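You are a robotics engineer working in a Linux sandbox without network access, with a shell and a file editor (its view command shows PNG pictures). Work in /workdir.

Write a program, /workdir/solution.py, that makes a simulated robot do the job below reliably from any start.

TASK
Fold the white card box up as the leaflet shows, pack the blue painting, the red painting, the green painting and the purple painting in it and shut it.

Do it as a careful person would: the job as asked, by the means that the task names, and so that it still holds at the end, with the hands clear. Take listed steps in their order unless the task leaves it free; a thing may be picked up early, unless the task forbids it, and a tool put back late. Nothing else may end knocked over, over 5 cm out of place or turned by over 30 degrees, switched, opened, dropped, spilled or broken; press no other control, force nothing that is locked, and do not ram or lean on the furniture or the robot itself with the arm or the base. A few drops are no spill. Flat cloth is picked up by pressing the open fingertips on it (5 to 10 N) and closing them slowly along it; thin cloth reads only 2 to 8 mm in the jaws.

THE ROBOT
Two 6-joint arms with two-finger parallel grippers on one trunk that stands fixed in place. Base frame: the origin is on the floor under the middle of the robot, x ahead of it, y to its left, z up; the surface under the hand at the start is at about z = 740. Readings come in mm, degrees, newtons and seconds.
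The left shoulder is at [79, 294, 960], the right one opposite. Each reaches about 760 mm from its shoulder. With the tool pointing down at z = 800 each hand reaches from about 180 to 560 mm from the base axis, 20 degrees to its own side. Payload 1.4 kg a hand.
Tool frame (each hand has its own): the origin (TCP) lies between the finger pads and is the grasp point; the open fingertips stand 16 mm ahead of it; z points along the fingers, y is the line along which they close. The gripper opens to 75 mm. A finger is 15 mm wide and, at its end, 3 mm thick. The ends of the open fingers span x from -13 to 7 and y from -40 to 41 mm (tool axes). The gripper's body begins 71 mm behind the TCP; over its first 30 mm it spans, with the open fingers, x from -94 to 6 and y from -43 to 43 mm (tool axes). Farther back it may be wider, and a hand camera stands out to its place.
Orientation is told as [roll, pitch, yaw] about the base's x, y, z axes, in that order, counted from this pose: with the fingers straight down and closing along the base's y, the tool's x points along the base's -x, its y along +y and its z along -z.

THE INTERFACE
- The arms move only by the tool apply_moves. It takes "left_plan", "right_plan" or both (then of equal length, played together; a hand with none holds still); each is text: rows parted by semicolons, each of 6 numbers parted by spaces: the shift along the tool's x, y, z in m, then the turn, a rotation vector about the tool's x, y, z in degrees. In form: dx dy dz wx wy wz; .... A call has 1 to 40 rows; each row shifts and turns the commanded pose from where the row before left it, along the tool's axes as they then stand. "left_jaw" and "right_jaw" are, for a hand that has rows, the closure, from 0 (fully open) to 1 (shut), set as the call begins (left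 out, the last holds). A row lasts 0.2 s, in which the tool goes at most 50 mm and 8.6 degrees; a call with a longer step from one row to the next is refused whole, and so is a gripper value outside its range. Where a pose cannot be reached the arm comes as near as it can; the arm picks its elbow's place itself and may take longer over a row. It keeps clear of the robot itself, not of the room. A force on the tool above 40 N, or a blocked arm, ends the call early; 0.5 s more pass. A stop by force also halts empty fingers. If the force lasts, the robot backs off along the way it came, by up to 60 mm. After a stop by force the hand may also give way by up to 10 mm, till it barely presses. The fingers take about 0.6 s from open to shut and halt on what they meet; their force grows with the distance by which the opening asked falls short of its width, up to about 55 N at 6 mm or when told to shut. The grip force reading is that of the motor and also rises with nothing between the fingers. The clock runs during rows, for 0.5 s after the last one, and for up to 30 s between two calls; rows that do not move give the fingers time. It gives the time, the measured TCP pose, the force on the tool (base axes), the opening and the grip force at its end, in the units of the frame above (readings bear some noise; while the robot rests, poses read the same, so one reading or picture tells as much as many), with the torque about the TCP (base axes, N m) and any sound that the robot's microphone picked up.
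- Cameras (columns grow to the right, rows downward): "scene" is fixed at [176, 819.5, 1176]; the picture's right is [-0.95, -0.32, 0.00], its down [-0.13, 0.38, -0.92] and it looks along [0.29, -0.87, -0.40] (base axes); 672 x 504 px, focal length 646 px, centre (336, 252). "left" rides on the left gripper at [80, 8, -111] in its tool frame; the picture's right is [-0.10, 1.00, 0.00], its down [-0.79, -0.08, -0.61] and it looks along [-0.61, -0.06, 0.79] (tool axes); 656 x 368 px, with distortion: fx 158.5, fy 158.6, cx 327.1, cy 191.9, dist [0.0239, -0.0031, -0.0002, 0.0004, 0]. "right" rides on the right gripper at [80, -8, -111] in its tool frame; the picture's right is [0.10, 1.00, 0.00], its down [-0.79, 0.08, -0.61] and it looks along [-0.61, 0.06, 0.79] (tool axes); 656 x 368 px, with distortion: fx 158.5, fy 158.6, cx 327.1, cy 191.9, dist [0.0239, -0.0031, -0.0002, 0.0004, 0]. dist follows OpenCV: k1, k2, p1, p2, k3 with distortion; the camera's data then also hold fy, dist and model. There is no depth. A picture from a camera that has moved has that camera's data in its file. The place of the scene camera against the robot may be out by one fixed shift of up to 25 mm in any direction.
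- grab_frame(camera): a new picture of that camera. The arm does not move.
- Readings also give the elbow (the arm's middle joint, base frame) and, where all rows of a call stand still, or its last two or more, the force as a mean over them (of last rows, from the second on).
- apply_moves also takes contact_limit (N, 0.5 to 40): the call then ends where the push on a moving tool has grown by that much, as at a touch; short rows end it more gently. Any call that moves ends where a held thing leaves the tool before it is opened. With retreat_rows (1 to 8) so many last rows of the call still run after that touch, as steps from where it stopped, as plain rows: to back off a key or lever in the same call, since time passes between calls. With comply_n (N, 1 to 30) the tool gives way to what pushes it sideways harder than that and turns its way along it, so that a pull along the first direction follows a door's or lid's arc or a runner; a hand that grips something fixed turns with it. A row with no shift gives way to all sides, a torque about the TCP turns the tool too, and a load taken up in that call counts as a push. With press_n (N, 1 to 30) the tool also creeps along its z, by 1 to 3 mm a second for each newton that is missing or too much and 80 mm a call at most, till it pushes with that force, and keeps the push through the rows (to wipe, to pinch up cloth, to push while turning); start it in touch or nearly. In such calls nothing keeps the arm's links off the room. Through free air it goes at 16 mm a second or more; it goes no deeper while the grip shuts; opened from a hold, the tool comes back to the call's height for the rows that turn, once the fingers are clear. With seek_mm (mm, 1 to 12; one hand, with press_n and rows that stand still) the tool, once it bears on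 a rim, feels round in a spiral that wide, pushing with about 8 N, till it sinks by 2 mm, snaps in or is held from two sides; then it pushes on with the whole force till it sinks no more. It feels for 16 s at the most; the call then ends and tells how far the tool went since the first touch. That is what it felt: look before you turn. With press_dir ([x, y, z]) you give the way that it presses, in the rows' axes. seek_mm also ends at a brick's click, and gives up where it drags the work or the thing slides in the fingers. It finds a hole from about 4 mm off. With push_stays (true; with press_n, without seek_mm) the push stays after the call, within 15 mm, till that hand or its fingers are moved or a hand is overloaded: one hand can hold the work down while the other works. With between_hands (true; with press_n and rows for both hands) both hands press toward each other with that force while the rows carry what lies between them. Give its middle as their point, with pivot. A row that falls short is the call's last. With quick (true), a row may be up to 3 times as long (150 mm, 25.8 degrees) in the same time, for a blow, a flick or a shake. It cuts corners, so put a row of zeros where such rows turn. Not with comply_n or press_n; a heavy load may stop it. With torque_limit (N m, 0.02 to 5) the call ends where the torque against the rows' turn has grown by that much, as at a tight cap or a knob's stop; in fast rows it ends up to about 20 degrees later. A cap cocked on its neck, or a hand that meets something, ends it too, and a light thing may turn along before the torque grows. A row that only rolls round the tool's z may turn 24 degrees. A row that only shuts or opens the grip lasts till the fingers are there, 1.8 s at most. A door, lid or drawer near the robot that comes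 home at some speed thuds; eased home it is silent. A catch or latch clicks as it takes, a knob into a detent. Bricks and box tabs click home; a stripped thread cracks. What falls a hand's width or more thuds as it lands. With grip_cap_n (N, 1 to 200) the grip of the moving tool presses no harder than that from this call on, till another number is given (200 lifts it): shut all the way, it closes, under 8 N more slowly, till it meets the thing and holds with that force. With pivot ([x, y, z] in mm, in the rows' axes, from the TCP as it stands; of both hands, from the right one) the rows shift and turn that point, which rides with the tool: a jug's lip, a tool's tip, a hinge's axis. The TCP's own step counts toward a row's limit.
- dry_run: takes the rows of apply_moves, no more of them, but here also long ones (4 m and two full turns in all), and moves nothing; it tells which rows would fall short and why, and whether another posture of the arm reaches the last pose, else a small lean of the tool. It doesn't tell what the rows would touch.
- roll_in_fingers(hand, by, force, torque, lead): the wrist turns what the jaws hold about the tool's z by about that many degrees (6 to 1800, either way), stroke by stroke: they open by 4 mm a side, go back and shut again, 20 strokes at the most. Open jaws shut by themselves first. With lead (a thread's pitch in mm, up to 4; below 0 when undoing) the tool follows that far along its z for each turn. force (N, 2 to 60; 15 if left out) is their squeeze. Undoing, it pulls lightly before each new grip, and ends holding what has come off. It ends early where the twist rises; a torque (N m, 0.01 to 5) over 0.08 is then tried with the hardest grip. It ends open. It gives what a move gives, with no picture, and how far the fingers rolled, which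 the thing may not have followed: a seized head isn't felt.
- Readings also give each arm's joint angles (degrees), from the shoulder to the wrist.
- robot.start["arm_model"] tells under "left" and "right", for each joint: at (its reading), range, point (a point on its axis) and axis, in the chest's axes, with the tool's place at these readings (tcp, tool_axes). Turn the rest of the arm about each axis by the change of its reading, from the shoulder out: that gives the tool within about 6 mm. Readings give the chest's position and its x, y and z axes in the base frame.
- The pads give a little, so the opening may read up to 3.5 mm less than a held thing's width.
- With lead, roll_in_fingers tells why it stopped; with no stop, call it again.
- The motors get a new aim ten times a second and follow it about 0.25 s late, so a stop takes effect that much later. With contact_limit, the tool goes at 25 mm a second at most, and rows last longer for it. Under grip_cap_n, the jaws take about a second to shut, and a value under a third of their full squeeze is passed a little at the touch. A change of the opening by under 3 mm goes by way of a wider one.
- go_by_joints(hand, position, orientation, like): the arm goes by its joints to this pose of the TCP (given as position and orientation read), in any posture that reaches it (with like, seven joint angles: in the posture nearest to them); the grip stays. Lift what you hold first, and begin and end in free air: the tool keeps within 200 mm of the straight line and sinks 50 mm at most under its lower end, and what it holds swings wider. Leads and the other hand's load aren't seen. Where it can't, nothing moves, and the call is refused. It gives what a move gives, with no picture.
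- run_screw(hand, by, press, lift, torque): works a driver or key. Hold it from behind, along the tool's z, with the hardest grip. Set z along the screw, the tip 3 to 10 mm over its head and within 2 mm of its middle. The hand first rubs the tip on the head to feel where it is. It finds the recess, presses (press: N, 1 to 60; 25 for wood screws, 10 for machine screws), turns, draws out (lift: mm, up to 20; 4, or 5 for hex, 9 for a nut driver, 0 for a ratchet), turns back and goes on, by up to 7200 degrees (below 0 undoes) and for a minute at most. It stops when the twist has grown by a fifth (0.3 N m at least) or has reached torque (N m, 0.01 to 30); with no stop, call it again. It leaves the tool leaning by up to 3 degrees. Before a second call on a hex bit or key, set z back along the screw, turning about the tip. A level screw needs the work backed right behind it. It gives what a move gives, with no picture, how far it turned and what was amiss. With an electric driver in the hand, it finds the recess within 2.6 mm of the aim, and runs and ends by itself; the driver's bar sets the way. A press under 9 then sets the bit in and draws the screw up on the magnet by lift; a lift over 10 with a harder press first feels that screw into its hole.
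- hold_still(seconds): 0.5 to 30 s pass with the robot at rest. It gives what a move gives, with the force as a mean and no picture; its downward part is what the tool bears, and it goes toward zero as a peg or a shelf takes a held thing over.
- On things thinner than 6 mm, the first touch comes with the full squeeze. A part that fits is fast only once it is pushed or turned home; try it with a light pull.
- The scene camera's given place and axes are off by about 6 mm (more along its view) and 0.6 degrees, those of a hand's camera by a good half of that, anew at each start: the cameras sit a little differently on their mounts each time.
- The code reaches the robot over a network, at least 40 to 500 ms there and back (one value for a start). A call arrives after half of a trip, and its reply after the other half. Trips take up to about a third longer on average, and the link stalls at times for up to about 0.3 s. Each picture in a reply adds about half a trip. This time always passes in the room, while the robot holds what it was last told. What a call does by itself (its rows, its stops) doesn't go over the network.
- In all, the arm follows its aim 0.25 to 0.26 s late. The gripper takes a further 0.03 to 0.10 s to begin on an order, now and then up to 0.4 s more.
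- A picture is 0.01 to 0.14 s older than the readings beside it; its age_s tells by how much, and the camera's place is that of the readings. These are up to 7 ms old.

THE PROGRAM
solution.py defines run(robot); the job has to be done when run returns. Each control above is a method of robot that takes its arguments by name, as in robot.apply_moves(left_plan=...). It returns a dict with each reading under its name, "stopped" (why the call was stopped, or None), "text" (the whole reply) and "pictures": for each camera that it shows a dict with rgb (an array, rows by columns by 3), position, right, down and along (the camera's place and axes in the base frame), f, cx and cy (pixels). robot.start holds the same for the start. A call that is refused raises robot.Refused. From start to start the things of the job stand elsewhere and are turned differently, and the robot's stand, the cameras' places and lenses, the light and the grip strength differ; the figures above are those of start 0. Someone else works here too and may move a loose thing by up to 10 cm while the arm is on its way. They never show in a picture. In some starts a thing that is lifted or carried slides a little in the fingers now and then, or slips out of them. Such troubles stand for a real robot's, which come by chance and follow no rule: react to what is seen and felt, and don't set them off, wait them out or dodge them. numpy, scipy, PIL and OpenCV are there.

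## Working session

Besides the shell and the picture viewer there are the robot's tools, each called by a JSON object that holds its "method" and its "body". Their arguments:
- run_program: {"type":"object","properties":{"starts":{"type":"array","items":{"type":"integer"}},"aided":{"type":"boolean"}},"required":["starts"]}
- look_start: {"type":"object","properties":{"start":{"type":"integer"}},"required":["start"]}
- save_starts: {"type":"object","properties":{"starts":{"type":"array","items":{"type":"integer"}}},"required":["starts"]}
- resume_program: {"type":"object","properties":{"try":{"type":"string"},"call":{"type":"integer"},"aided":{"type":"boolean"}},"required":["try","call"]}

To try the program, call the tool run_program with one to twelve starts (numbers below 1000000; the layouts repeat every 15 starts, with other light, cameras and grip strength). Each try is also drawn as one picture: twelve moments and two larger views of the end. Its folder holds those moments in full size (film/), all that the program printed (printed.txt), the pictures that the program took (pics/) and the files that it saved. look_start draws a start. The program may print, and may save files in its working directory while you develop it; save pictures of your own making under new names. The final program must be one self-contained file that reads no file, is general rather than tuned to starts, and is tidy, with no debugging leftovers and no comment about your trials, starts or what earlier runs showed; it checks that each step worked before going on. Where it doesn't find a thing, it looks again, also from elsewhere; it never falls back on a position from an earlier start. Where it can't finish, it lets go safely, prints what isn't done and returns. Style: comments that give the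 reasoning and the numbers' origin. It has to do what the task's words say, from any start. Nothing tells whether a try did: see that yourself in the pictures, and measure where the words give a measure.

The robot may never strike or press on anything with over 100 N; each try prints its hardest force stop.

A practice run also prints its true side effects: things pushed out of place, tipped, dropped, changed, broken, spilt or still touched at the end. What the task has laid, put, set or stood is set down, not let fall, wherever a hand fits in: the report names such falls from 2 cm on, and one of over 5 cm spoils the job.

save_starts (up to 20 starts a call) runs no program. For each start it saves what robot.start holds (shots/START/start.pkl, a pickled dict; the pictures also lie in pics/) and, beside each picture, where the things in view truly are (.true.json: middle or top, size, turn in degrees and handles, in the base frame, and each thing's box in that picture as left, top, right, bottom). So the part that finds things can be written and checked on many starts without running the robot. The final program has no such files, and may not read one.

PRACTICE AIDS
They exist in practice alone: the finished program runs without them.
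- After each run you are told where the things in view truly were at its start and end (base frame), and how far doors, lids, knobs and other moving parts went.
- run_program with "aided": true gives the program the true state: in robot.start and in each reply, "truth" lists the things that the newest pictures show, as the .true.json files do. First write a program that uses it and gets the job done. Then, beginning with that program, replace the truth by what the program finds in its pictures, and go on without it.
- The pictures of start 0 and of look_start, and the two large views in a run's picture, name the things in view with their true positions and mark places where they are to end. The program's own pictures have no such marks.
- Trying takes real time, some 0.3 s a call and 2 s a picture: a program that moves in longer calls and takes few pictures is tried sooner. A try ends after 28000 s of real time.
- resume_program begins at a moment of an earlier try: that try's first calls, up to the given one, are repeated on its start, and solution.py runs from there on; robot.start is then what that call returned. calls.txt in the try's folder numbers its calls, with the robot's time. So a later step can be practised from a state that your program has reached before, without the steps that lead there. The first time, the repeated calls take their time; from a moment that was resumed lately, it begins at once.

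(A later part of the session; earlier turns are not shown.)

```bash
cd /workdir/dev; cat p_paint.py p_arm.py p_cal.py
```

```text
PAINTING = np.array([70.0, 50.0, 16.0])
CORNERS = np.array(list(itertools.product((-0.5, 0.5), (-0.5, 0.5), (0, 1)))) * PAINTING
HUES = {'blue': (195, 245), 'red': (-14, 14), 'green': (68, 165), 'purple': (255, 335)}


def find_painting(view, colour, foot=TABLE, middle=(480, 0), half=(250, 460)):
    """How well a painting that lies at this height is seen (0 to 1), and its pose.

    Its marbling is of its hue and of white, never as brown as the bench, so its outline is laid over as much of those as it can cover.
    """
    hue, saturation, value = cv2.split(cv2.cvtColor(cv2.GaussianBlur(view.rgb, (0, 0), 0.7), cv2.COLOR_RGB2HSV))
    low, high = HUES[colour]
    own = (((hue - low) % 360 < high - low) & (saturation > 0.22) & (value > 0.2 * view.level) & (view.black == 0)).astype(np.float32)
    brown = (np.abs(hue - 36) < 16) & (saturation > 0.26) & (saturation < 0.65)
    worth = np.where(own, 0.75, np.where(view.black, 0, np.where(brown, -1.25, -0.15))).astype(np.float32)
    amiss = 2 * own + ((value < 0.3 * view.level) & (view.black == 0)) * np.float32(0.4)
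    P = level_grid(middle, half, 4, foot + PAINTING[2])
    dense = cv2.blur(view.sample(own, view.project(P), 0), (13, 13))
    dense[np.linalg.norm(P - view.pose[:3, 3], axis=2) > 2.6 * (view.pose[2, 3] - foot)] = 0

    def covered(place, image=worth, scale=1.0):
        hull = cv2.convexHull(view.project(ap(place, CORNERS * scale)).astype(np.float32))[:, 0]
        corner, size = np.floor(hull.min(0)).astype(int), np.ceil(np.ptp(hull, axis=0)).astype(int) + 2
        mask = cv2.fillConvexPoly(np.zeros(size[::-1], np.uint8), np.round((hull - corner) * 16).astype(np.int32), 255, cv2.LINE_AA, 4) / 255
        return (cv2.warpAffine(image, np.c_[np.eye(2), -corner], tuple(size), flags=cv2.INTER_NEAREST) * mask).sum()
    best = (0.0, None)
    for _ in range(3):
        if dense.max() < 0.2:
            break
        place = tf(None, P.reshape(-1, 3)[dense.argmax()] - PAINTING[2] * Z)
        dense[np.linalg.norm(P - place[:3, 3], axis=2) < 70] = 0

        def score(x):
            return covered(slid(place, x))
        place = slid(place, climb(score, max((climb(score, np.array([0.0, 0, yaw]), (8, 4), 2) for yaw in (0, 60, 120)), key=score), (2, 1), 2))
        quality = (covered(place, own - brown) - covered(place, amiss, 1.7) + covered(place, amiss, 1.1)) / max(150, covered(place, np.ones_like(own)))
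        if quality > best[0] and (np.abs(place[:2, 3] - middle) < half).all():
            best = (quality, place)
    return best


# ---------------------------------------------------------------- the arms

STIFFNESS = np.array([80, 80, 80, 10, 10, 10]) * np.pi / 180
DEAD_BAND = np.array([0.28, 0.68, 0.55, 0.38, 0.4, 0.38])
BACKLASH = np.array([0.125, 0.03, 0.02, 0.03, 0.04, 0.03])
SAG = np.array([0, 0.04, 0.1, 0.4, 0.5, 0.5])
PLAY = np.array([0, 0, 0, 0.06, 0.06, 0.06])


class Trouble(Exception):
    """A step of the job did not work."""


class Slip(Trouble):
    """The controller stopped a move because a panel that touched both fingers has left one of them."""


class Moved(Exception):
    """A thing is not where it was when the step was planned."""


def jacobian(hand, q):
    T, points, axes = forward(hand, q)
    return np.vstack([np.cross(axes, T[:3, 3] - points).T * np.pi / 180, axes.T])


def weight_torque(hand, q):
    T, P, A = forward(hand, q)
    masses = np.array([0, 1.5, 1.0, 0.45, 0.4, 0.8])
    centres = np.array([P[0], (P[1] + P[2]) / 2, (P[2] + P[3]) / 2, (P[3] + P[4]) / 2, P[4], ap(T, [-35, 0, -105])])
    lever = np.cumsum((masses[:, None] * centres)[::-1], 0)[::-1] - np.cumsum(masses[::-1])[::-1, None] * P
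    return -9.81e-3 * (A[:, 0] * lever[:, 1] - A[:, 1] * lever[:, 0])


class Arm:
    """What is known of one arm: its calibration, what it was told and where it has got to."""

    def __init__(self, hand, start):
        self.hand = hand
        self.errors = np.zeros(12)
        self.told = read_pose(start, hand)
        view = View(start['pictures'][hand])
        self.mount, self.tint = inv(self.told) @ view.pose, view.tint
        self.band, self.bias, self.trim = DEAD_BAND.copy(), np.zeros(6), np.zeros(6)
        self.way, self.slack, self.push = np.zeros(6), np.zeros(6), np.zeros(6)
        self.q = inverse(hand, self.told)[0]
        self.read(start)
        self.aim, self.sure = self.q.copy(), True

    def read(self, reply):
        q = inverse(self.hand, read_pose(reply, self.hand))[0]
        self.slack = np.clip(self.slack + (q - self.q) / 0.25, -1, 1)
        self.q = q
        self.force = np.array(reply[self.hand + '_wrist_force'], float)
        self.torque = np.array(reply[self.hand + '_torque'], float)
        self.width = reply[self.hand + '_gripper_width']

    def halt(self, moved):
        """After a stop the controller may aim at the measured pose; the force reading tells whether it does."""
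        lag = inverse(self.hand, self.told)[0] - self.q
        felt = self.effort(self.q, -np.r_[self.force, 1000 * self.torque]) / STIFFNESS
        if moved or np.linalg.norm((lag - felt) * STIFFNESS) > np.linalg.norm(felt * STIFFNESS) + 1:
            self.told, self.aim = forward(self.hand, self.q + felt * (np.linalg.norm(self.force) > 6))[0], self.q.copy()
            self.push, self.trim = np.zeros(6), np.zeros(6)
        self.sure = False

    def effort(self, q, push):
        """The joint torques that make the fingertips exert a force (N) and a moment (N mm)."""
        J = jacobian(self.hand, q)
        return J[:3].T @ push[:3] * (0.18 / np.pi) + J[3:].T @ push[3:] / 1000

    def give(self, q, slack, effort):
        torque = weight_torque(self.hand, q) - effort
        return SAG * torque + PLAY * np.tanh(torque / 0.1) - BACKLASH * slack

    def stand(self, errors):
        base = tf(None, arm_base(self.hand))
        return nudge(base, errors[6:]) @ inv(base)

    def model(self, links, errors):
        return self.stand(errors) @ forward(self.hand, links + errors[:6])[0]

    @property
    def links(self):
        lag = inverse(self.hand, self.told)[0] - self.q - self.bias
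        return self.q + self.give(self.q, self.slack, STIFFNESS * (lag - np.clip(lag, -self.band, self.band)))

    @property
    def pose(self):
        return self.model(self.links, self.errors)

    @property
    def goal(self):
        return self.model(self.aim + self.give(self.aim, self.way, self.effort(self.aim, self.push)), self.errors)

    def joints(self, G, push=np.zeros(6)):
        """The joint readings at which the fingertips truly are at G, and the room left to the joints' ends."""
        q, room = inverse(self.hand, inv(self.stand(self.errors)) @ G)
        q = q - self.errors[:6]
        q = q - self.give(q, self.way, self.effort(q, push))
        return q, min(room, (q - LIMITS[:, 0]).min(), (LIMITS[:, 1] - q).min())

    def room(self, G):
        """Degrees to spare at G; 3 mm from the trunk count as one."""
        q, room = self.joints(G)
        return min(room, trunk_room(self.hand, q) / 3 - 3)

    def bearable(self, q, push, stuck=False):
        """The push, cut down (sideways first) to what the controller lets pass, if need be with the arm `stuck` where it is.

        It calls the arm blocked once the command lies 80 mm (50 mm and 4 mm a newton under load, 150 mm at most) or 28 degrees of a joint beyond it.
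        """
        pushes = push * np.clip(np.linspace(0, 2, 81)[:, None] - [1, 1, 0, 1, 1, 1], 0, 1)
        turn = self.effort(q, pushes.T).T / STIFFNESS + stuck * (q - self.q)
        lag = np.linalg.norm(turn @ jacobian(self.hand, q)[:3].T, axis=1)
        fits = (lag < np.clip(30 + 4 * np.linalg.norm(pushes[:, :3], axis=1), 62, 128) + 8 * stuck) & (np.abs(turn).max(1) < 25)
        return pushes[np.flatnonzero(fits).max(initial=0)]

    def hardest(self, G):
        return self.bearable(self.joints(G)[0], np.r_[40 * Z, 0, 0, 0])[2]

    def order(self, q, push):
        """The pose to command so that the joints come to rest at q while the fingertips exert `push`."""
        free = q + self.effort(q, push) / STIFFNESS
        self.way = np.clip(self.way + (free - self.aim - self.effort(self.aim, self.push) / STIFFNESS) / 0.12, -1, 1)
        self.aim, self.push = q, push
        q = np.clip(free + self.band * self.way + self.bias + self.trim, LIMITS[:, 0] + 1.5, LIMITS[:, 1] - 1.5)
        q[2] = max(q[2], 24.0)
        return forward(self.hand, q)[0]

    def learn(self):
        """After a long free move, what is left of the error tunes the friction and weight terms."""
        error = np.clip(self.aim - self.q + self.trim, -0.6, 0.6)
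        self.band = np.clip(self.band + 0.12 * error * self.way, 0.6 * DEAD_BAND, 1.6 * DEAD_BAND)
        self.bias = np.clip(self.bias + 0.2 * error, -0.8, 0.8)


def row(A, B):
    D = inv(A @ tf(None, -TIP * Z)) @ B @ tf(None, -TIP * Z)
    return D[:3, 3], rotvec(D[:3, :3])


# Balls (link, x, y, z, radius) that cover an arm with the margin that its controller keeps, as dry_run tells it.
BALLS = np.array([(0, 0, 0, 264, 50), (0, 0, 0, 204, 52), (1, 16, 0, 60, 80), (1, 120, 0, 60, 28), (1, 175, 0, 60, 30), (1, 229, 0, 62, 45),
                  (1, 252, 0, 62, 45), (2, 22, 0, 0, 42), (2, 84, 0, 46, 25), (2, 55, 0, 71, 30), (3, -10, 0, 5, 29), (3, 5, 0, 72, 30),
                  (4, -45, 0, -164, 30), (4, -45, 0, -110, 40), (4, 82, 0, -128, 26), (4, 43, 0, -140, 12), (4, -45, 0, -60, 25)]
                 + [(4, x, side * y, z, r) for side in (1, -1) for x, y, z, r in ((3, 55, -76, 10), (-45, 52, -80, 13), (-85, 53, -76, 12), (-15, 36, -20, 15))], float)


def balls(hand, q):
    F = link_frames(hand, q)[BALLS[:, 0].astype(int)]
    return np.einsum('kij,kj->ki', F[:, :3, :3], BALLS[:, 1:4]) + F[:, :3, 3]


def apart(joints):
    """The least room between the two arms at these joint angles."""
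    return (cdist(*(balls(hand, joints[hand]) for hand in HANDS)) - BALLS[:, 4] - BALLS[:, 4:]).min()


def trunk_room(hand, q):
    """The room between an arm and the robot's pedestal, which is guarded out to x = 160, |y| = 430, z = 875."""
    P = balls(hand, q)
    beyond = np.c_[P[:, 0], np.abs(P[:, 1]), P[:, 2]] - [160, 430, 875]
    return (np.linalg.norm(np.maximum(beyond, 0), axis=1) + np.minimum(beyond.max(1), 0) - BALLS[:, 4]).min()


def hand_room(T, gap, panels):
    """How far the hand at T stays from these panels."""
    P, least = ap(T, np.vstack(hand_parts(gap))), 50.0
    for into, low, high in panels:
        Q = ap(into, P)
        least = min(least, np.linalg.norm(Q - np.clip(Q, low, high), axis=1).min())
    return least


def waypoint(w):
    """A pose, or a pose with a force or with a force and a moment, as (pose, push)."""
    return (w[0], np.r_[w[1], 0, 0, 0][:6]) if isinstance(w, tuple) else (w, np.zeros(6))


def other(hand):
    return HANDS[1 - HANDS.index(hand)]


HEIGHTS = TABLE + np.array([75, 110, 150, 190, 220])
PARK = {hand: tool([290, -380 * SIGN[hand], 920], 30 * SIGN[hand]) for hand in HANDS}


class Rig:
    """Both arms, moved in true poses of the point between their fingertips."""

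    def __init__(self, robot):
        self.robot = robot
        self.arms = {hand: Arm(hand, robot.start) for hand in HANDS}
        self.heard = ''

    def __getitem__(self, hand):
        return self.arms[hand]

    def play(self, plans, jaws=None, **options):
        """Runs lists of (joint angles, push), one for each row."""
        count = max(len(plan) for plan in plans.values())
        orders = {h: [self[h].told] + [self[h].order(*plan[min(i, len(plan) - 1)]) for i in range(count)] for h, plan in plans.items()}
        steps = []
        for i in range(count):
            n = int(np.ceil(max(max(np.linalg.norm(d) / 48, np.linalg.norm(w) / 8.3, 1e-6) for d, w in (row(*o[i:i + 2]) for o in orders.values()))))
            steps += [{h: blend(o[i], o[i + 1], (k + 1) / n) for h, o in orders.items()} for k in range(n)]
        for first in range(0, len(steps), 40):
            call = dict(options)
            for hand in plans:
                poses = [self[hand].told] + [step[hand] for step in steps[first:first + 40]]
                call[hand + '_plan'] = ';'.join('%.6f %.6f %.6f %.4f %.4f %.4f' % (*d / 1000, *w) for d, w in map(row, poses, poses[1:]))
                if jaws and hand in jaws:
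                    call[hand + '_jaw'] = float(np.clip(1 - jaws[hand] / 75.0, 0, 1))
            reply = self.robot.apply_moves(**call)
            self.heard += reply['text']
            for hand, arm in self.arms.items():
                arm.told = steps[first:first + 40][-1].get(hand, arm.told)
                arm.read(reply)
            if reply['stopped'] or 'out of reach' in reply['text']:
                for hand, arm in self.arms.items():
                    arm.halt(hand in plans)
                raise (Slip if 'left the tool' in reply['text'] else Trouble)(reply['stopped'] or 'a place is out of reach')

    def move(self, paths, jaws=None, mm=10.0, deg=5.0, rest=0, **options):
        """Straight lines through each hand's waypoints: poses, or pairs of a pose and the push there."""
        paths = {h: [waypoint(w) for w in (p if isinstance(p, list) else [p])] for h, p in paths.items()}
        plans = {h: [] for h in paths}
        here = {h: (self[h].goal, self[h].push) for h in paths}
        for i in range(max(len(p) for p in paths.values())):
            there = {h: p[min(i, len(p) - 1)] for h, p in paths.items()}
            n = int(np.ceil(max(max(np.linalg.norm(there[h][0][:3, 3] - here[h][0][:3, 3]) / mm, 1e-6,
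                                    np.linalg.norm(rotvec(here[h][0][:3, :3].T @ there[h][0][:3, :3])) / deg,
                                    np.linalg.norm(there[h][1][:3] - here[h][1][:3]) / 2.5) for h in paths)))
            for h in paths:
                for t in np.arange(1, n + 1) / n:
                    push = here[h][1] * (1 - t) + there[h][1] * t
                    q, room = self[h].joints(blend(here[h][0], there[h][0], t), push)
                    if room < -4:
                        raise Trouble('a place is out of the %s arm\'s reach' % h)
                    plans[h].append((q, self[h].bearable(q, push)))
            here = there
        self.play({h: plan + plan[-1:] * rest for h, plan in plans.items()}, jaws, **options)

    def lifted(self, hand, T, height):
        return T if T[2, 3] >= height else self.reachable(hand, shifted(T, Z * (height - T[2, 3])), room=0)

    def crossing(self, at, goals, over, count):
        """The joint angles at which the hands cross from `at` to the goals, no lower than `over`."""
        ends = [{h: self[h].joints(self.lifted(h, T, over))[0] for h, T in poses.items()} for poses in (at, {**at, **goals})]
        return [{h: ends[0][h] * (1 - t) + ends[1][h] * t for h in at} for t in np.linspace(0, 1, count)]

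    def travel(self, goals, jaws=None, panels=()):
        """Flies the hands over the standing panels: together, in turn, or with one parked first, whichever keeps them apart."""
        def gap(stages):
            at, least = {h: self[h].goal for h in HANDS}, np.inf
            for stage in stages:
                least = min(least, *(apart(q) + 25 * abs(k / 6 - 1) ** 3 for k, q in enumerate(self.crossing(at, stage, HEIGHTS[0], 13))))
                at.update(stage)
            return least

        def clears(stage, over):
            way = self.crossing({h: self[h].goal for h in stage}, stage, over, 11)
            return all(hand_room(self[h].model(q[h], self[h].errors), 75, panels) > 18 for q in way for h in stage)
        final = {**{h: self[h].goal for h in HANDS}, **goals}
        ways = [[goals]] + [[{h: goals[h]} for h in order if h in goals] for order in (HANDS, HANDS[::-1])]
        ways += [[{a: PARK[a]}, {b: final[b]}, {a: final[a]}] for a, b in (HANDS, HANDS[::-1])]
        for stage in max(ways, key=lambda stages: min(gap(stages), 30) - len(stages)):
            over = next((over for over in HEIGHTS if clears(stage, over)), HEIGHTS[-1])
            self.fly(stage, {h: w for h, w in (jaws or {}).items() if h in stage}, over)

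    def fly(self, goals, jaws=None, over=None):
        """Through free air by the joints; with `over`, by way of that height above both ends."""
        legs = {}
        for hand, G in goals.items():
            arm = self[hand]
            arm.trim = np.zeros(6)
            ends = [arm.goal, G]
            if over:
                ends[1:1] = [self.lifted(hand, T, over) for T in ends]
            legs[hand] = [arm.aim] + [arm.joints(T)[0] for T in ends[1:]]
            if arm.joints(G)[1] < -4:
                raise Trouble('a place is out of the %s arm\'s reach' % hand)
        plans = {hand: [] for hand in goals}
        for i in range(3 if over else 1):
            n = int(np.ceil(max(np.max(np.abs(leg[i + 1] - leg[i]) / [4, 4, 5, 7, 7, 8]) for leg in legs.values()))) + 1
            for hand, leg in legs.items():
                ease = [1 - (1 - t) ** 1.4 if i == (2 if over else 0) else t for t in np.arange(1, n + 1) / n]
                plans[hand] += [(leg[i] + (leg[i + 1] - leg[i]) * t, np.zeros(6)) for t in ease]
        self.play(plans, jaws)
        for hand in goals:
            arm = self[hand]
            if not arm.sure:
                turn = Ro.from_matrix(arm.told[:3, :3] @ DOWN).as_euler('xyz', degrees=True)
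                arm.read(self.robot.go_by_joints(hand=hand, position=ap(arm.told, -TIP * Z).tolist(), orientation=turn.tolist()))
                arm.sure = True
            arm.learn()

    def settle(self, *hands, within=1.0, tries=4):
        """Works off the error that friction has left, in free air."""
        for _ in range(tries):
            off = [h for h in hands if np.linalg.norm(self[h].pose[:3, 3] - self[h].goal[:3, 3]) > within]
            if not off:
                break
            for hand in off:
                arm = self[hand]
                error = arm.aim - arm.q
                wrong = np.abs(error) * np.linalg.norm(jacobian(hand, arm.q)[:3], axis=0) > 0.45 * within
                turned = wrong & (error * arm.way < 0)
                arm.trim = np.clip(arm.trim + np.where(turned, -0.25 * arm.band * np.sign(error), 0.8 * error * wrong), -1.5, 1.5)
                arm.way = np.where(wrong, np.sign(error), arm.way)
            self.play({h: [(self[h].aim, self[h].push)] for h in off})

    def look(self, hand):
        picture, arm = self.robot.grab_frame(camera=hand)['pictures'][hand], self[hand]
        return View(picture, arm.tint, arm.pose @ arm.mount, [(each.pose, each.width) for each in self.arms.values()])

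    def reachable(self, hand, G, beside=None, room=5):
        """G, drawn toward the arm and leant outward until the joints have room, and so has the other arm if it is at `beside`."""
        arm, out = self[hand], (G[:3, 3] - arm_base(hand)) * [1, 1, 0]
        out /= np.linalg.norm(out)
        for k in range(30):
            T = shifted(about(np.cross(out, Z), min(2.0 * k, 40), G[:3, 3]) @ G, -3.0 * k * out)
            q, spare = arm.joints(T)
            if spare >= room and (beside is None or apart({hand: q, other(hand): self[other(hand)].joints(beside)[0]}) > 20):
                return T
        return G


# ---------------------------------------------------------------- calibration

SURVEY = [(-20, 0, 140, 0, 0, 0), (10, -70, 70, -70, 0, 0), (-40, -90, 60, -20, -5, 25), (-50, 0, 60, 0, -15, 0),
          (-10, 90, 60, 30, 0, -25), (10, 40, 70, 75, 5, 0), (50, 0, 80, 0, 22, 0)]


def sight_blank(view, B):
    """The camera's pose in the frame of the flat blank, which lies near B, and how many edge samples bear it out (none: not seen)."""
    fit = Fit([view], B, {}, {}, box=(0, 0), camera=(3, 10), reaches=(16, 12, 8, 5, 3, 2, 2))
    return inv(B) @ fit.cameras[0], fit.found * (fit.share > 0.7 and fit.found > 50)


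def find_blank(view):
    """As sight_blank, for a blank that may lie anywhere on the bench."""
    B = match_blank(view, (450, 0), 260, np.arange(0, 360, 6), 8.0)
    return sight_blank(view, match_blank(view, B[:2, 3], 16, yaw_of(B) + np.arange(-6, 6.1, 1.5), 4.0))


def level_pose(camera, C):
    """The pose on the bench of a frame in which the camera stands at C."""
    R = rot(Z, yaw_of(camera @ inv(C)))
    return tf(R, [*(camera[:3, 3] - R @ C[:3, 3])[:2], TABLE])


def solve_arms(rig, B, sightings):
    """Sets both arms' errors from the cameras' poses as seen against the blank; returns the blank's place and each sighting's miss."""
    spread = np.tile([1.0, 1.0, 1.0, 3, 3, 3, 0.4, 0.4, 0.4, 8, 8, 4], 2)

    def misses(x):
        out = [x[:24] / spread, x[24:] / 100]
        for hand, links, C in sightings:
            k = 12 * HANDS.index(hand)
            T, S = rig[hand].model(links, x[k:k + 12]), slid(B, x[24:]) @ C @ inv(rig[hand].mount)
            out += [(T[:3, 3] - S[:3, 3]) / 0.6, rotvec(T[:3, :3] @ S[:3, :3].T) / 0.15]
        return np.concatenate(out)
    x = least_squares(misses, np.r_[rig['left'].errors, rig['right'].errors, 0, 0, 0], max_nfev=6).x
    fit = least_squares(misses, x, loss='soft_l1', f_scale=2.0, max_nfev=6)
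    rig['left'].errors, rig['right'].errors = fit.x[:12], fit.x[12:24]
    return slid(B, fit.x[24:]), np.abs(fit.fun[27:]).reshape(-1, 6).max(1)


def place_camera(arm, view, marks):
    """Shifts the camera on its hand to where the rays through the fingertips' pixels meet the fingertips."""
    across = [np.eye(3) - np.outer(r, r) / (r @ r) for r in view.rays(np.median(marks, 0)) @ arm.mount[:3, :3].T]
    arm.mount[:3, 3] = np.linalg.solve(sum(across), sum(A @ mark for A, mark in zip(across, TIP_MARKS)))


def survey(rig, B):
    """Each hand looks at the flat blank from several postures, and the first one once more at the end; returns the blank's place.

    The arms are measured against the blank, so Moved is raised if it has not stayed where it was.
    """
    sightings = []
    for hand, postures in (('left', SURVEY), ('right', SURVEY), ('left', SURVEY[:1])):
        arm, s, marks, middle = rig[hand], SIGN[hand], [], ap(B, [0, 10, 0])
        R = rot(Z, np.degrees(np.arctan2(*(middle - arm_base(hand))[1::-1])))
        rig.fly({other(hand): PARK[other(hand)]}, {other(hand): 75})
        for ahead, aside, height, turn, pitch, roll in postures:
            G = tf(R, middle) @ tool([ahead, s * aside, height], s * turn, pitch, s * roll)
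            rig.fly({hand: rig.reachable(hand, G, PARK[other(hand)])}, {hand: 75})
            view, taken = rig.look(hand), sum(h == hand for h, _, _ in sightings)
            marks.append(fingertips(view, arm.mount))
            C, support = sight_blank(view, B) if taken else (None, 0)
            if not support:
                C, support = find_blank(view)
            if support:
                place = level_pose(view.pose, C)
                if np.linalg.norm(place[:3, 3] - B[:3, 3]) > (18 if taken > 2 else 50):
                    raise Moved
                sightings.append((hand, arm.links, C))
                B, misses = solve_arms(rig, B, sightings)
        if len(postures) > 1:
            marks = [mark for mark in marks if mark is not None]
            if len(marks) < 2 or sum(h == hand for h, _, _ in sightings) < 5:
                raise Trouble('the %s camera does not see the blank well' % hand)
            place_camera(arm, view, marks)
    if np.sort(misses)[-2] > 6 or misses[-1] > 6:
        raise Moved
    return B
```

```bash
cd /workdir/dev; sed -n 1,290p p_fold.py
```

```text
# ---------------------------------------------------------------- folding

def unit(deg):
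    return np.array([np.cos(np.radians(deg)), 0.0, np.sin(np.radians(deg))])


def on_lid(wall, lid, r):
    """A point on the outside of the lid, r beyond its crease (r < 0: on the back wall), in the frame of the back wall's crease."""
    slope = wall + lid * (r > 0)
    return CARD / 2 * (Z + unit(slope - 90)) + 43.3 * unit(wall) + r * unit(slope)


def behind(wall):
    """Where shut fingertips touch the back wall's outside, just under its top."""
    return CARD / 2 * Z + 39 * unit(wall) + np.interp(wall, [40, 80], [6, 4]) * unit(wall - 90)


class Station:
    """A hand at work across a crease. Its frame has x outward over the flat panel, y along the crease and z up."""

    def __init__(self, arm, frame, gap, flip, pitch=0.0):
        self.arm, self.frame, self.gap, self.flip, self.pitch = arm, frame, gap, flip, pitch

    def pose(self, p, lean=0.0, finger=1.0):
        """The outer (1) or inner (-1) fingertip at p, the fingers pointing inward by `lean` degrees."""
        R = rot(Y, lean) @ rot(Z, 90 + 180 * self.flip) @ rot(Y, -self.pitch) @ DOWN
        corner = 6.0 * np.clip(self.pitch / 5, -1, 1)
        return self.frame @ tf(R, p - R @ [corner, (1 if self.flip else -1) * finger * self.gap / 2, 0])

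    def tip(self, finger=1.0):
        corner = 6.0 * np.clip(self.pitch / 5, -1, 1)
        return ap(inv(self.frame) @ self.arm.pose, [corner, (1 if self.flip else -1) * finger * self.gap / 2, 0])

    def at(self, p, lean=0.0, push=(0, 0, 0), finger=1.0):
        T = self.pose(np.asarray(p, float), lean, finger)
        force = self.frame[:3, :3] @ push
        return T, np.r_[force, np.cross(ap(self.frame, p) - T[:3, 3], force)]


def station(arm, frame, gap, places, pitch=0.0):
    """The way round, and the least change of pitch, at which the arm reaches all these (place, lean)."""
    def merit(s):
        room = min(arm.room(s.pose(np.array(p, float), *rest)) for p, *rest in places)
        return min(room, 10) - 0.1 * abs(s.pitch - pitch) + 0.01 * min(room, 40)
    return max((Station(arm, frame, gap, flip, p) for flip in (False, True) for p in range(-10, 36, 5)), key=merit)


SIDES, WINGS, EARS, HEELS = ((name + 'R', name + 'L') for name in ('side', 'wing', 'ear', 'heel'))
COVER = ('lid', 'flap', *WINGS)
LOOKOUTS = [{hand: tool([x, -y * SIGN[hand], TABLE + 150], turn * SIGN[hand], pitch) for hand in HANDS}
            for x, y, turn, pitch in ((350, 270, 0, 0), (540, 250, 0, 15), (430, 110, 20, 5), (480, 370, -15, 10), (300, 200, 0, -15))]
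OVERVIEWS = [(-10, 90, 35), (60, 110, 80), (-70, 130, 10)]


def gone(A, B, reach):
    """How far a thing of this reach has gone from one pose to the other, at its worst end."""
    return np.linalg.norm(A[:2, 3] - B[:2, 3]) + reach * np.radians(abs(wrap(yaw_of(A) - yaw_of(B))))


class Bench:
    """What is known of the box and the paintings, and the looks that keep it true."""

    def __init__(self, robot):
        self.rig = Rig(robot)
        self.B, self.angles, self.unsure, self.hidden = None, dict.fromkeys(CREASES, 0.0), [], ()
        self.paintings, self.packed, self.held, self.cracked, self.tries = {}, [], None, set(), collections.Counter()
        self.clicked, self.bend = False, 46.0

    def calibrate(self):
        for lookout in (None, *LOOKOUTS):
            if lookout:
                self.rig.travel(lookout)
            view, C, support = max(((view, *find_blank(view)) for view in map(self.rig.look, HANDS)), key=lambda sighting: sighting[2])
            if support:
                self.B = survey(self.rig, level_pose(view.pose, C))
                return
        raise Trouble('the flat box is not to be seen')

    def travel(self, goals, jaws=None):
        self.rig.travel(goals, jaws, self.standing())

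    def expect(self, **angles):
        """Notes where the work in hand should leave these creases; the next look tells where it has."""
        self.angles.update(angles)
        self.unsure.append(tuple(angles))
        self.tries.update(list(angles))
        self.cracked -= set(angles)

    def gapes(self, name):
        """Whether a fingertip fits under the panel's edge."""
        return name in self.cracked or self.angles[name] > 10

    def look(self):
        """Finds the box and its unsure creases, from where the hands are or else from above. Tells whether the hands have stayed."""
        found = False
        for k, overview in enumerate((None, *OVERVIEWS)):
            if overview:
                self.look_down(*overview)
            fit = track([self.rig.look(hand) for hand in HANDS], self.B, self.angles, self.unsure, self.hidden)
            if fit.found > 50 and fit.share > 0.6 - 0.04 * k and fit.doubt < 2.5:
                known = {name: fit.angles[name] for name in CREASES if fit.shows(name, self.angles[name])}
                self.B, self.angles, found = fit.B, {**self.angles, **known}, True
                self.unsure = [group for group in self.unsure if not set(group) <= set(known)]
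                if not self.unsure:
                    break
        self.unsure = []
        if not found:
            raise Trouble('the box is not to be seen')
        return k == 0

    def look_down(self, ahead, aside, turn):
        if self.held:
            self.let_go()
        F = placed(self.B, self.angles)
        rims = {name: ap(T, rim) for name, T, rim in zip(NAMES, F, RIMS)}
        middle = np.mean([rims[name].mean(0) for name in ['floor'] + [group[0] for group in self.unsure]], 0)
        height = max(TABLE + 115, max(rim[:, 2].max() for rim in rims.values()) + 30)
        goals = {}
        for hand in HANDS:
            G = tool([middle[0] + ahead, middle[1] - aside * SIGN[hand], height], turn * SIGN[hand], 5)
            goals[hand] = self.rig.reachable(hand, G, goals.get(other(hand)))
        self.travel(goals, dict.fromkeys(HANDS, 75))

    def approach(self, goals, jaws):
        """Flies to poses that were planned for the box, and makes sure from there that it is still where it was."""
        planned = self.B
        self.travel(goals, jaws)
        stayed = self.look()
        if gone(planned, self.B, 150) > 4.5:
            raise Moved
        if not stayed:
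            self.travel(goals, jaws)

    def under(self, P):
        """The height of what a painting at P lies on: the bench, the tray's floor or a packed painting."""
        if (np.abs(ap(inv(self.B), P[:3, 3])[:2]) > [90, 68]).any():
            return TABLE
        return max([TABLE + CARD] + [self.paintings[name][2, 3] + PAINTING[2] for name in self.packed if gone(P, self.paintings[name], 0) < 35])

    def notice(self, colours, least=0.5):
        """Notes those of these paintings that the hands' cameras see well."""
        views = [self.rig.look(hand) for hand in HANDS]
        for colour in colours:
            quality, P, view = max(((*find_painting(view, colour), view) for view in views), key=lambda sighting: sighting[0])
            if quality > 0.2 and self.under(P) > TABLE:
                quality, P = find_painting(view, colour, self.under(P), P[:2, 3], (60, 60))
            if quality > least:
                self.paintings[colour] = P

    def seek(self, colour):
        """Looks for a painting from where the hands are and then from each lookout, noting any other one that is missing."""
        for least, lookout in itertools.product((0.5, 0.3), (None, *LOOKOUTS)):
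            if colour in self.paintings:
                break
            if lookout:
                self.travel(lookout, dict.fromkeys(HANDS, 75))
            self.notice(set(HUES) - set(self.paintings) if least > 0.4 else [colour], least)
        if colour not in self.paintings:
            raise Trouble('the %s painting is not to be seen' % colour)
        return self.paintings[colour]

    def crease(self, name, along=0.0):
        parent, point, axis = PANELS[name][:3]
        flat = tf(np.array([np.cross(Z, axis), -axis, Z]).T, np.array([*point, 0]) + np.abs(axis) * along)
        return self.B @ frames(self.angles)[parent] @ flat

    def spots(self, frame, across, along):
        """A grid of places in a crease's frame, in the floor's coordinates."""
        return [ap(inv(self.B) @ frame, [u, v, 0])[:2] for u in across for v in along]

    def nearer(self, frame):
        """The hand on whose side the frame's x points."""
        return 'left' if frame[1, 0] > 0 else 'right'

    def standing(self, coming=(), names=NAMES):
        """For each of these panels that stands up, now or at one of the `coming` sets of angles: the move into its frame, and its bounds there."""
        out = {}
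        for change in ({}, *coming):
            for name, F in frames({**self.angles, **change}).items():
                outline = np.array(PANELS[name][3])
                if name in names and ap(F, np.c_[outline, 0 * outline[:, 0]])[:, 2].max() > 15:
                    out[name, F.tobytes()] = (inv(self.B @ F), np.r_[outline.min(0), CARD / 2], np.r_[outline.max(0), CARD / 2])
        return list(out.values())

    def let_go(self):
        holder, T, push = self.held
        self.held = None
        self.rig.move({holder: [(T, 0.1 * push), shifted(T, 8 * Z), shifted(T, 20 * Z)]}, mm=5)
        self.rig.move({holder: shifted(T, 70 * Z)}, mm=15)

    def back_off(self):
        """Takes the load off the hands, opens what they may grip and draws them out along their fingers."""
        self.held = None
        poses = {hand: self.rig[hand].pose for hand in HANDS}
        with contextlib.suppress(Trouble):
            self.rig.move(poses, {hand: min(75, self.rig[hand].width + 14) for hand in HANDS}, rest=1, grip_cap_n=200)
        poses = {hand: self.rig.reachable(hand, shifted(T, 12 * Z), room=0) for hand, T in poses.items()}
        with contextlib.suppress(Trouble):
            self.rig.move(poses, mm=6)
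        for hand, T in poses.items():
            rise = np.clip(TABLE + 120 - T[2, 3], 0, 70)
            ways = [self.rig.reachable(hand, shifted(T, rise * way)) for way in (-T[:3, 2], Z, Z + 0.5 * X)]
            with contextlib.suppress(Trouble):
                self.rig.move({hand: max(ways, key=lambda G: min(self.rig[hand].room(G), 2))})


class Folder(Bench):
    """The ways in which the two hands work the card."""

    def stance(self, hand, poses, busy, force, coming):
        """Of these poses for a pressing hand, the one with most room to the other arm on its way, the joints' ends and the walls."""
        arm, worker, push, panels = self.rig[hand], self.rig[other(hand)], -force * np.r_[Z, 0, 0, 0], self.standing(coming)
        busy = [(worker.joints(T)[0], effort) for T, effort in map(waypoint, busy)]
        busy = np.vstack([balls(worker.hand, q + share * worker.effort(q, effort) / STIFFNESS) for q, effort in busy for share in {0, effort.any()}])
        radii = BALLS[:, 4:] + np.resize(BALLS[:, 4], len(busy))

        def merit(T):
            q, room = arm.joints(T)
            if room < 3:
                return room - 100
            told, (raised, spare) = q + arm.effort(q, push) / STIFFNESS, arm.joints(shifted(T, 70 * Z))
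            gaps = [(cdist(balls(hand, j), busy) - radii).min() for j in (q, told, raised)]
            room = min(room, spare, inverse(hand, forward(hand, told)[0])[1])
            least = min(*gaps, 3 * room, trunk_room(hand, told), trunk_room(hand, raised), 45, 25 + 100 * (arm.hardest(T) / force - 1))
            return min(least, 2 * hand_room(T, 0, panels) - 7) + 10 * -T[2, 2]

        def polished(T):
            for step in (10, 10, 5, 5, 2.5):
                turned = [nudge(T, np.r_[step * way, 0, 0, 0]) for way in (X, -X, Y, -Y, Z, -Z)]
                T = max([T] + [G for G in turned if G[2, 2] < -0.85], key=merit)
            return T
        T = max(map(polished, sorted(poses, key=merit)[-4:]), key=merit)
        return shifted(T, Z * (6 * abs(T[2, 0]) + 3 * abs(T[2, 1])))

    def bear_down(self, hand, T, force):
        force = min(force, self.rig[hand].hardest(T))
        push = -force * np.r_[Z, 0, 0, 0]
        self.rig.move({hand: [shifted(T, 20 * Z), shifted(T, 3 * Z)]}, mm=9)
        self.rig.move({hand: [(T, push * 2 / force), (T, push)]}, mm=3)
        self.held = (hand, T, push)

    def begin(self, hand, gap, path, spots, force=20.0, coming=()):
        """Brings a hand to the start of its path, and presses the other one's shut fingers on one of the spots."""
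        holder = other(hand)
        tilts = [np.eye(3)] + [rot(rot(Z, a + yaw_of(self.B)) @ X, lean) for a in range(0, 360, 45) for lean in (15, 28)]
        heading = np.degrees(np.arctan2(*(self.B[:3, 3] - arm_base(holder))[1::-1]))
        T = self.stance(holder, (tf(tilt @ rot(Z, heading + turn) @ DOWN, ap(self.B, [*spot, CARD])) for spot in spots for turn in range(-90, 91, 30) for tilt in tilts), path, force, coming)
        self.approach({hand: path[0], holder: shifted(T, 60 * Z)}, {hand: gap, holder: 0})
        self.bear_down(holder, T, force)

    def work(self, hand, path, jaws=None, **options):
        """Moves one hand while the other leans against half of its sideways push."""
        path = path if isinstance(path, list) else [path]
        holder, T, push = self.held
        for way in (path, path[-1:], path[-1:]):
            with contextlib.suppress(Slip):
                return self.rig.move({hand: way, holder: [(T, push - np.r_[0.5 * w[1][:2], 0, 0, 0, 0]) for w in way]}, None if jaws is None else {hand: jaws}, **options)

    def sweep(self, s, place, need, start, end):
        """Pushes a panel round its crease, aiming a short stride ahead of the fingertip and as hard as it takes.

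        For the angle a, place(a) gives the tip's place and the hand's lean, and need(a) the expected force. Returns the angle reached.
        """
        a, extra, tries = start, np.zeros(3), 0
        while a < end - 5 and tries < 4:
            aim = min(end, a + np.interp(a, [10, 70], [13, 20]))
            p, lean = place(aim)
            T, push = s.at(p, lean, need((a + aim) / 2) + extra)
            self.work(s.arm.hand, (T, s.arm.bearable(s.arm.joints(T)[0], push, stuck=True)), mm=5, deg=4, rest=1)
            tip = s.tip()
            passed = [b for b in np.arange(start, aim + 40) if (tip - place(b)[0]) @ need(b) >= 0]
            reached = max(passed, default=start)
            extra = (0.5 if reached > a + 8 else 0.9) * extra + [0.14, 0, 0.3] * (p - tip) + (reached <= a + 2) * unit(a + 90)
            a, tries = (reached, 0) if reached > a + 2 else (a, tries + 1)
        return a

    def crack(self, name, opposite, edge, width, along=0.0, top=33.0, squeeze=8.0):
        """Holds one panel flat and lifts the edge of the opposite one, so that the card between turns up."""
        frame, reach, lean = self.crease(opposite, along), edge + width, 8
        hand = self.nearer(frame)

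        def arc(a, squeeze, out=0.0):
            return s.at((reach + out) * unit(a) - width * X, lean, min(a / 15, 1) * 250 / reach * unit(a + 90) - squeeze * unit(a))
        s = station(self.rig[hand], frame, 45, [((edge + 10, 0, 0), lean), (reach * unit(top) - width * X, lean)])
        self.begin(hand, s.gap, [s.pose([edge + 9, 0, 50], lean), arc(0, squeeze), arc(top, squeeze)], self.spots(frame, [-width - 0.4 * edge], [0]), 16)
        self.rig.move({hand: [s.at([edge + 9, 0, 20], lean), s.at([edge + 9, 0, 5], lean)]}, mm=9)
        self.rig.move({hand: s.at([edge + 9, 0, 0], lean, -2.5 * Z)}, mm=3)
        self.work(hand, s.at([edge, 0, 0], lean, -4 * Z - 4 * X), mm=3, rest=1)
```

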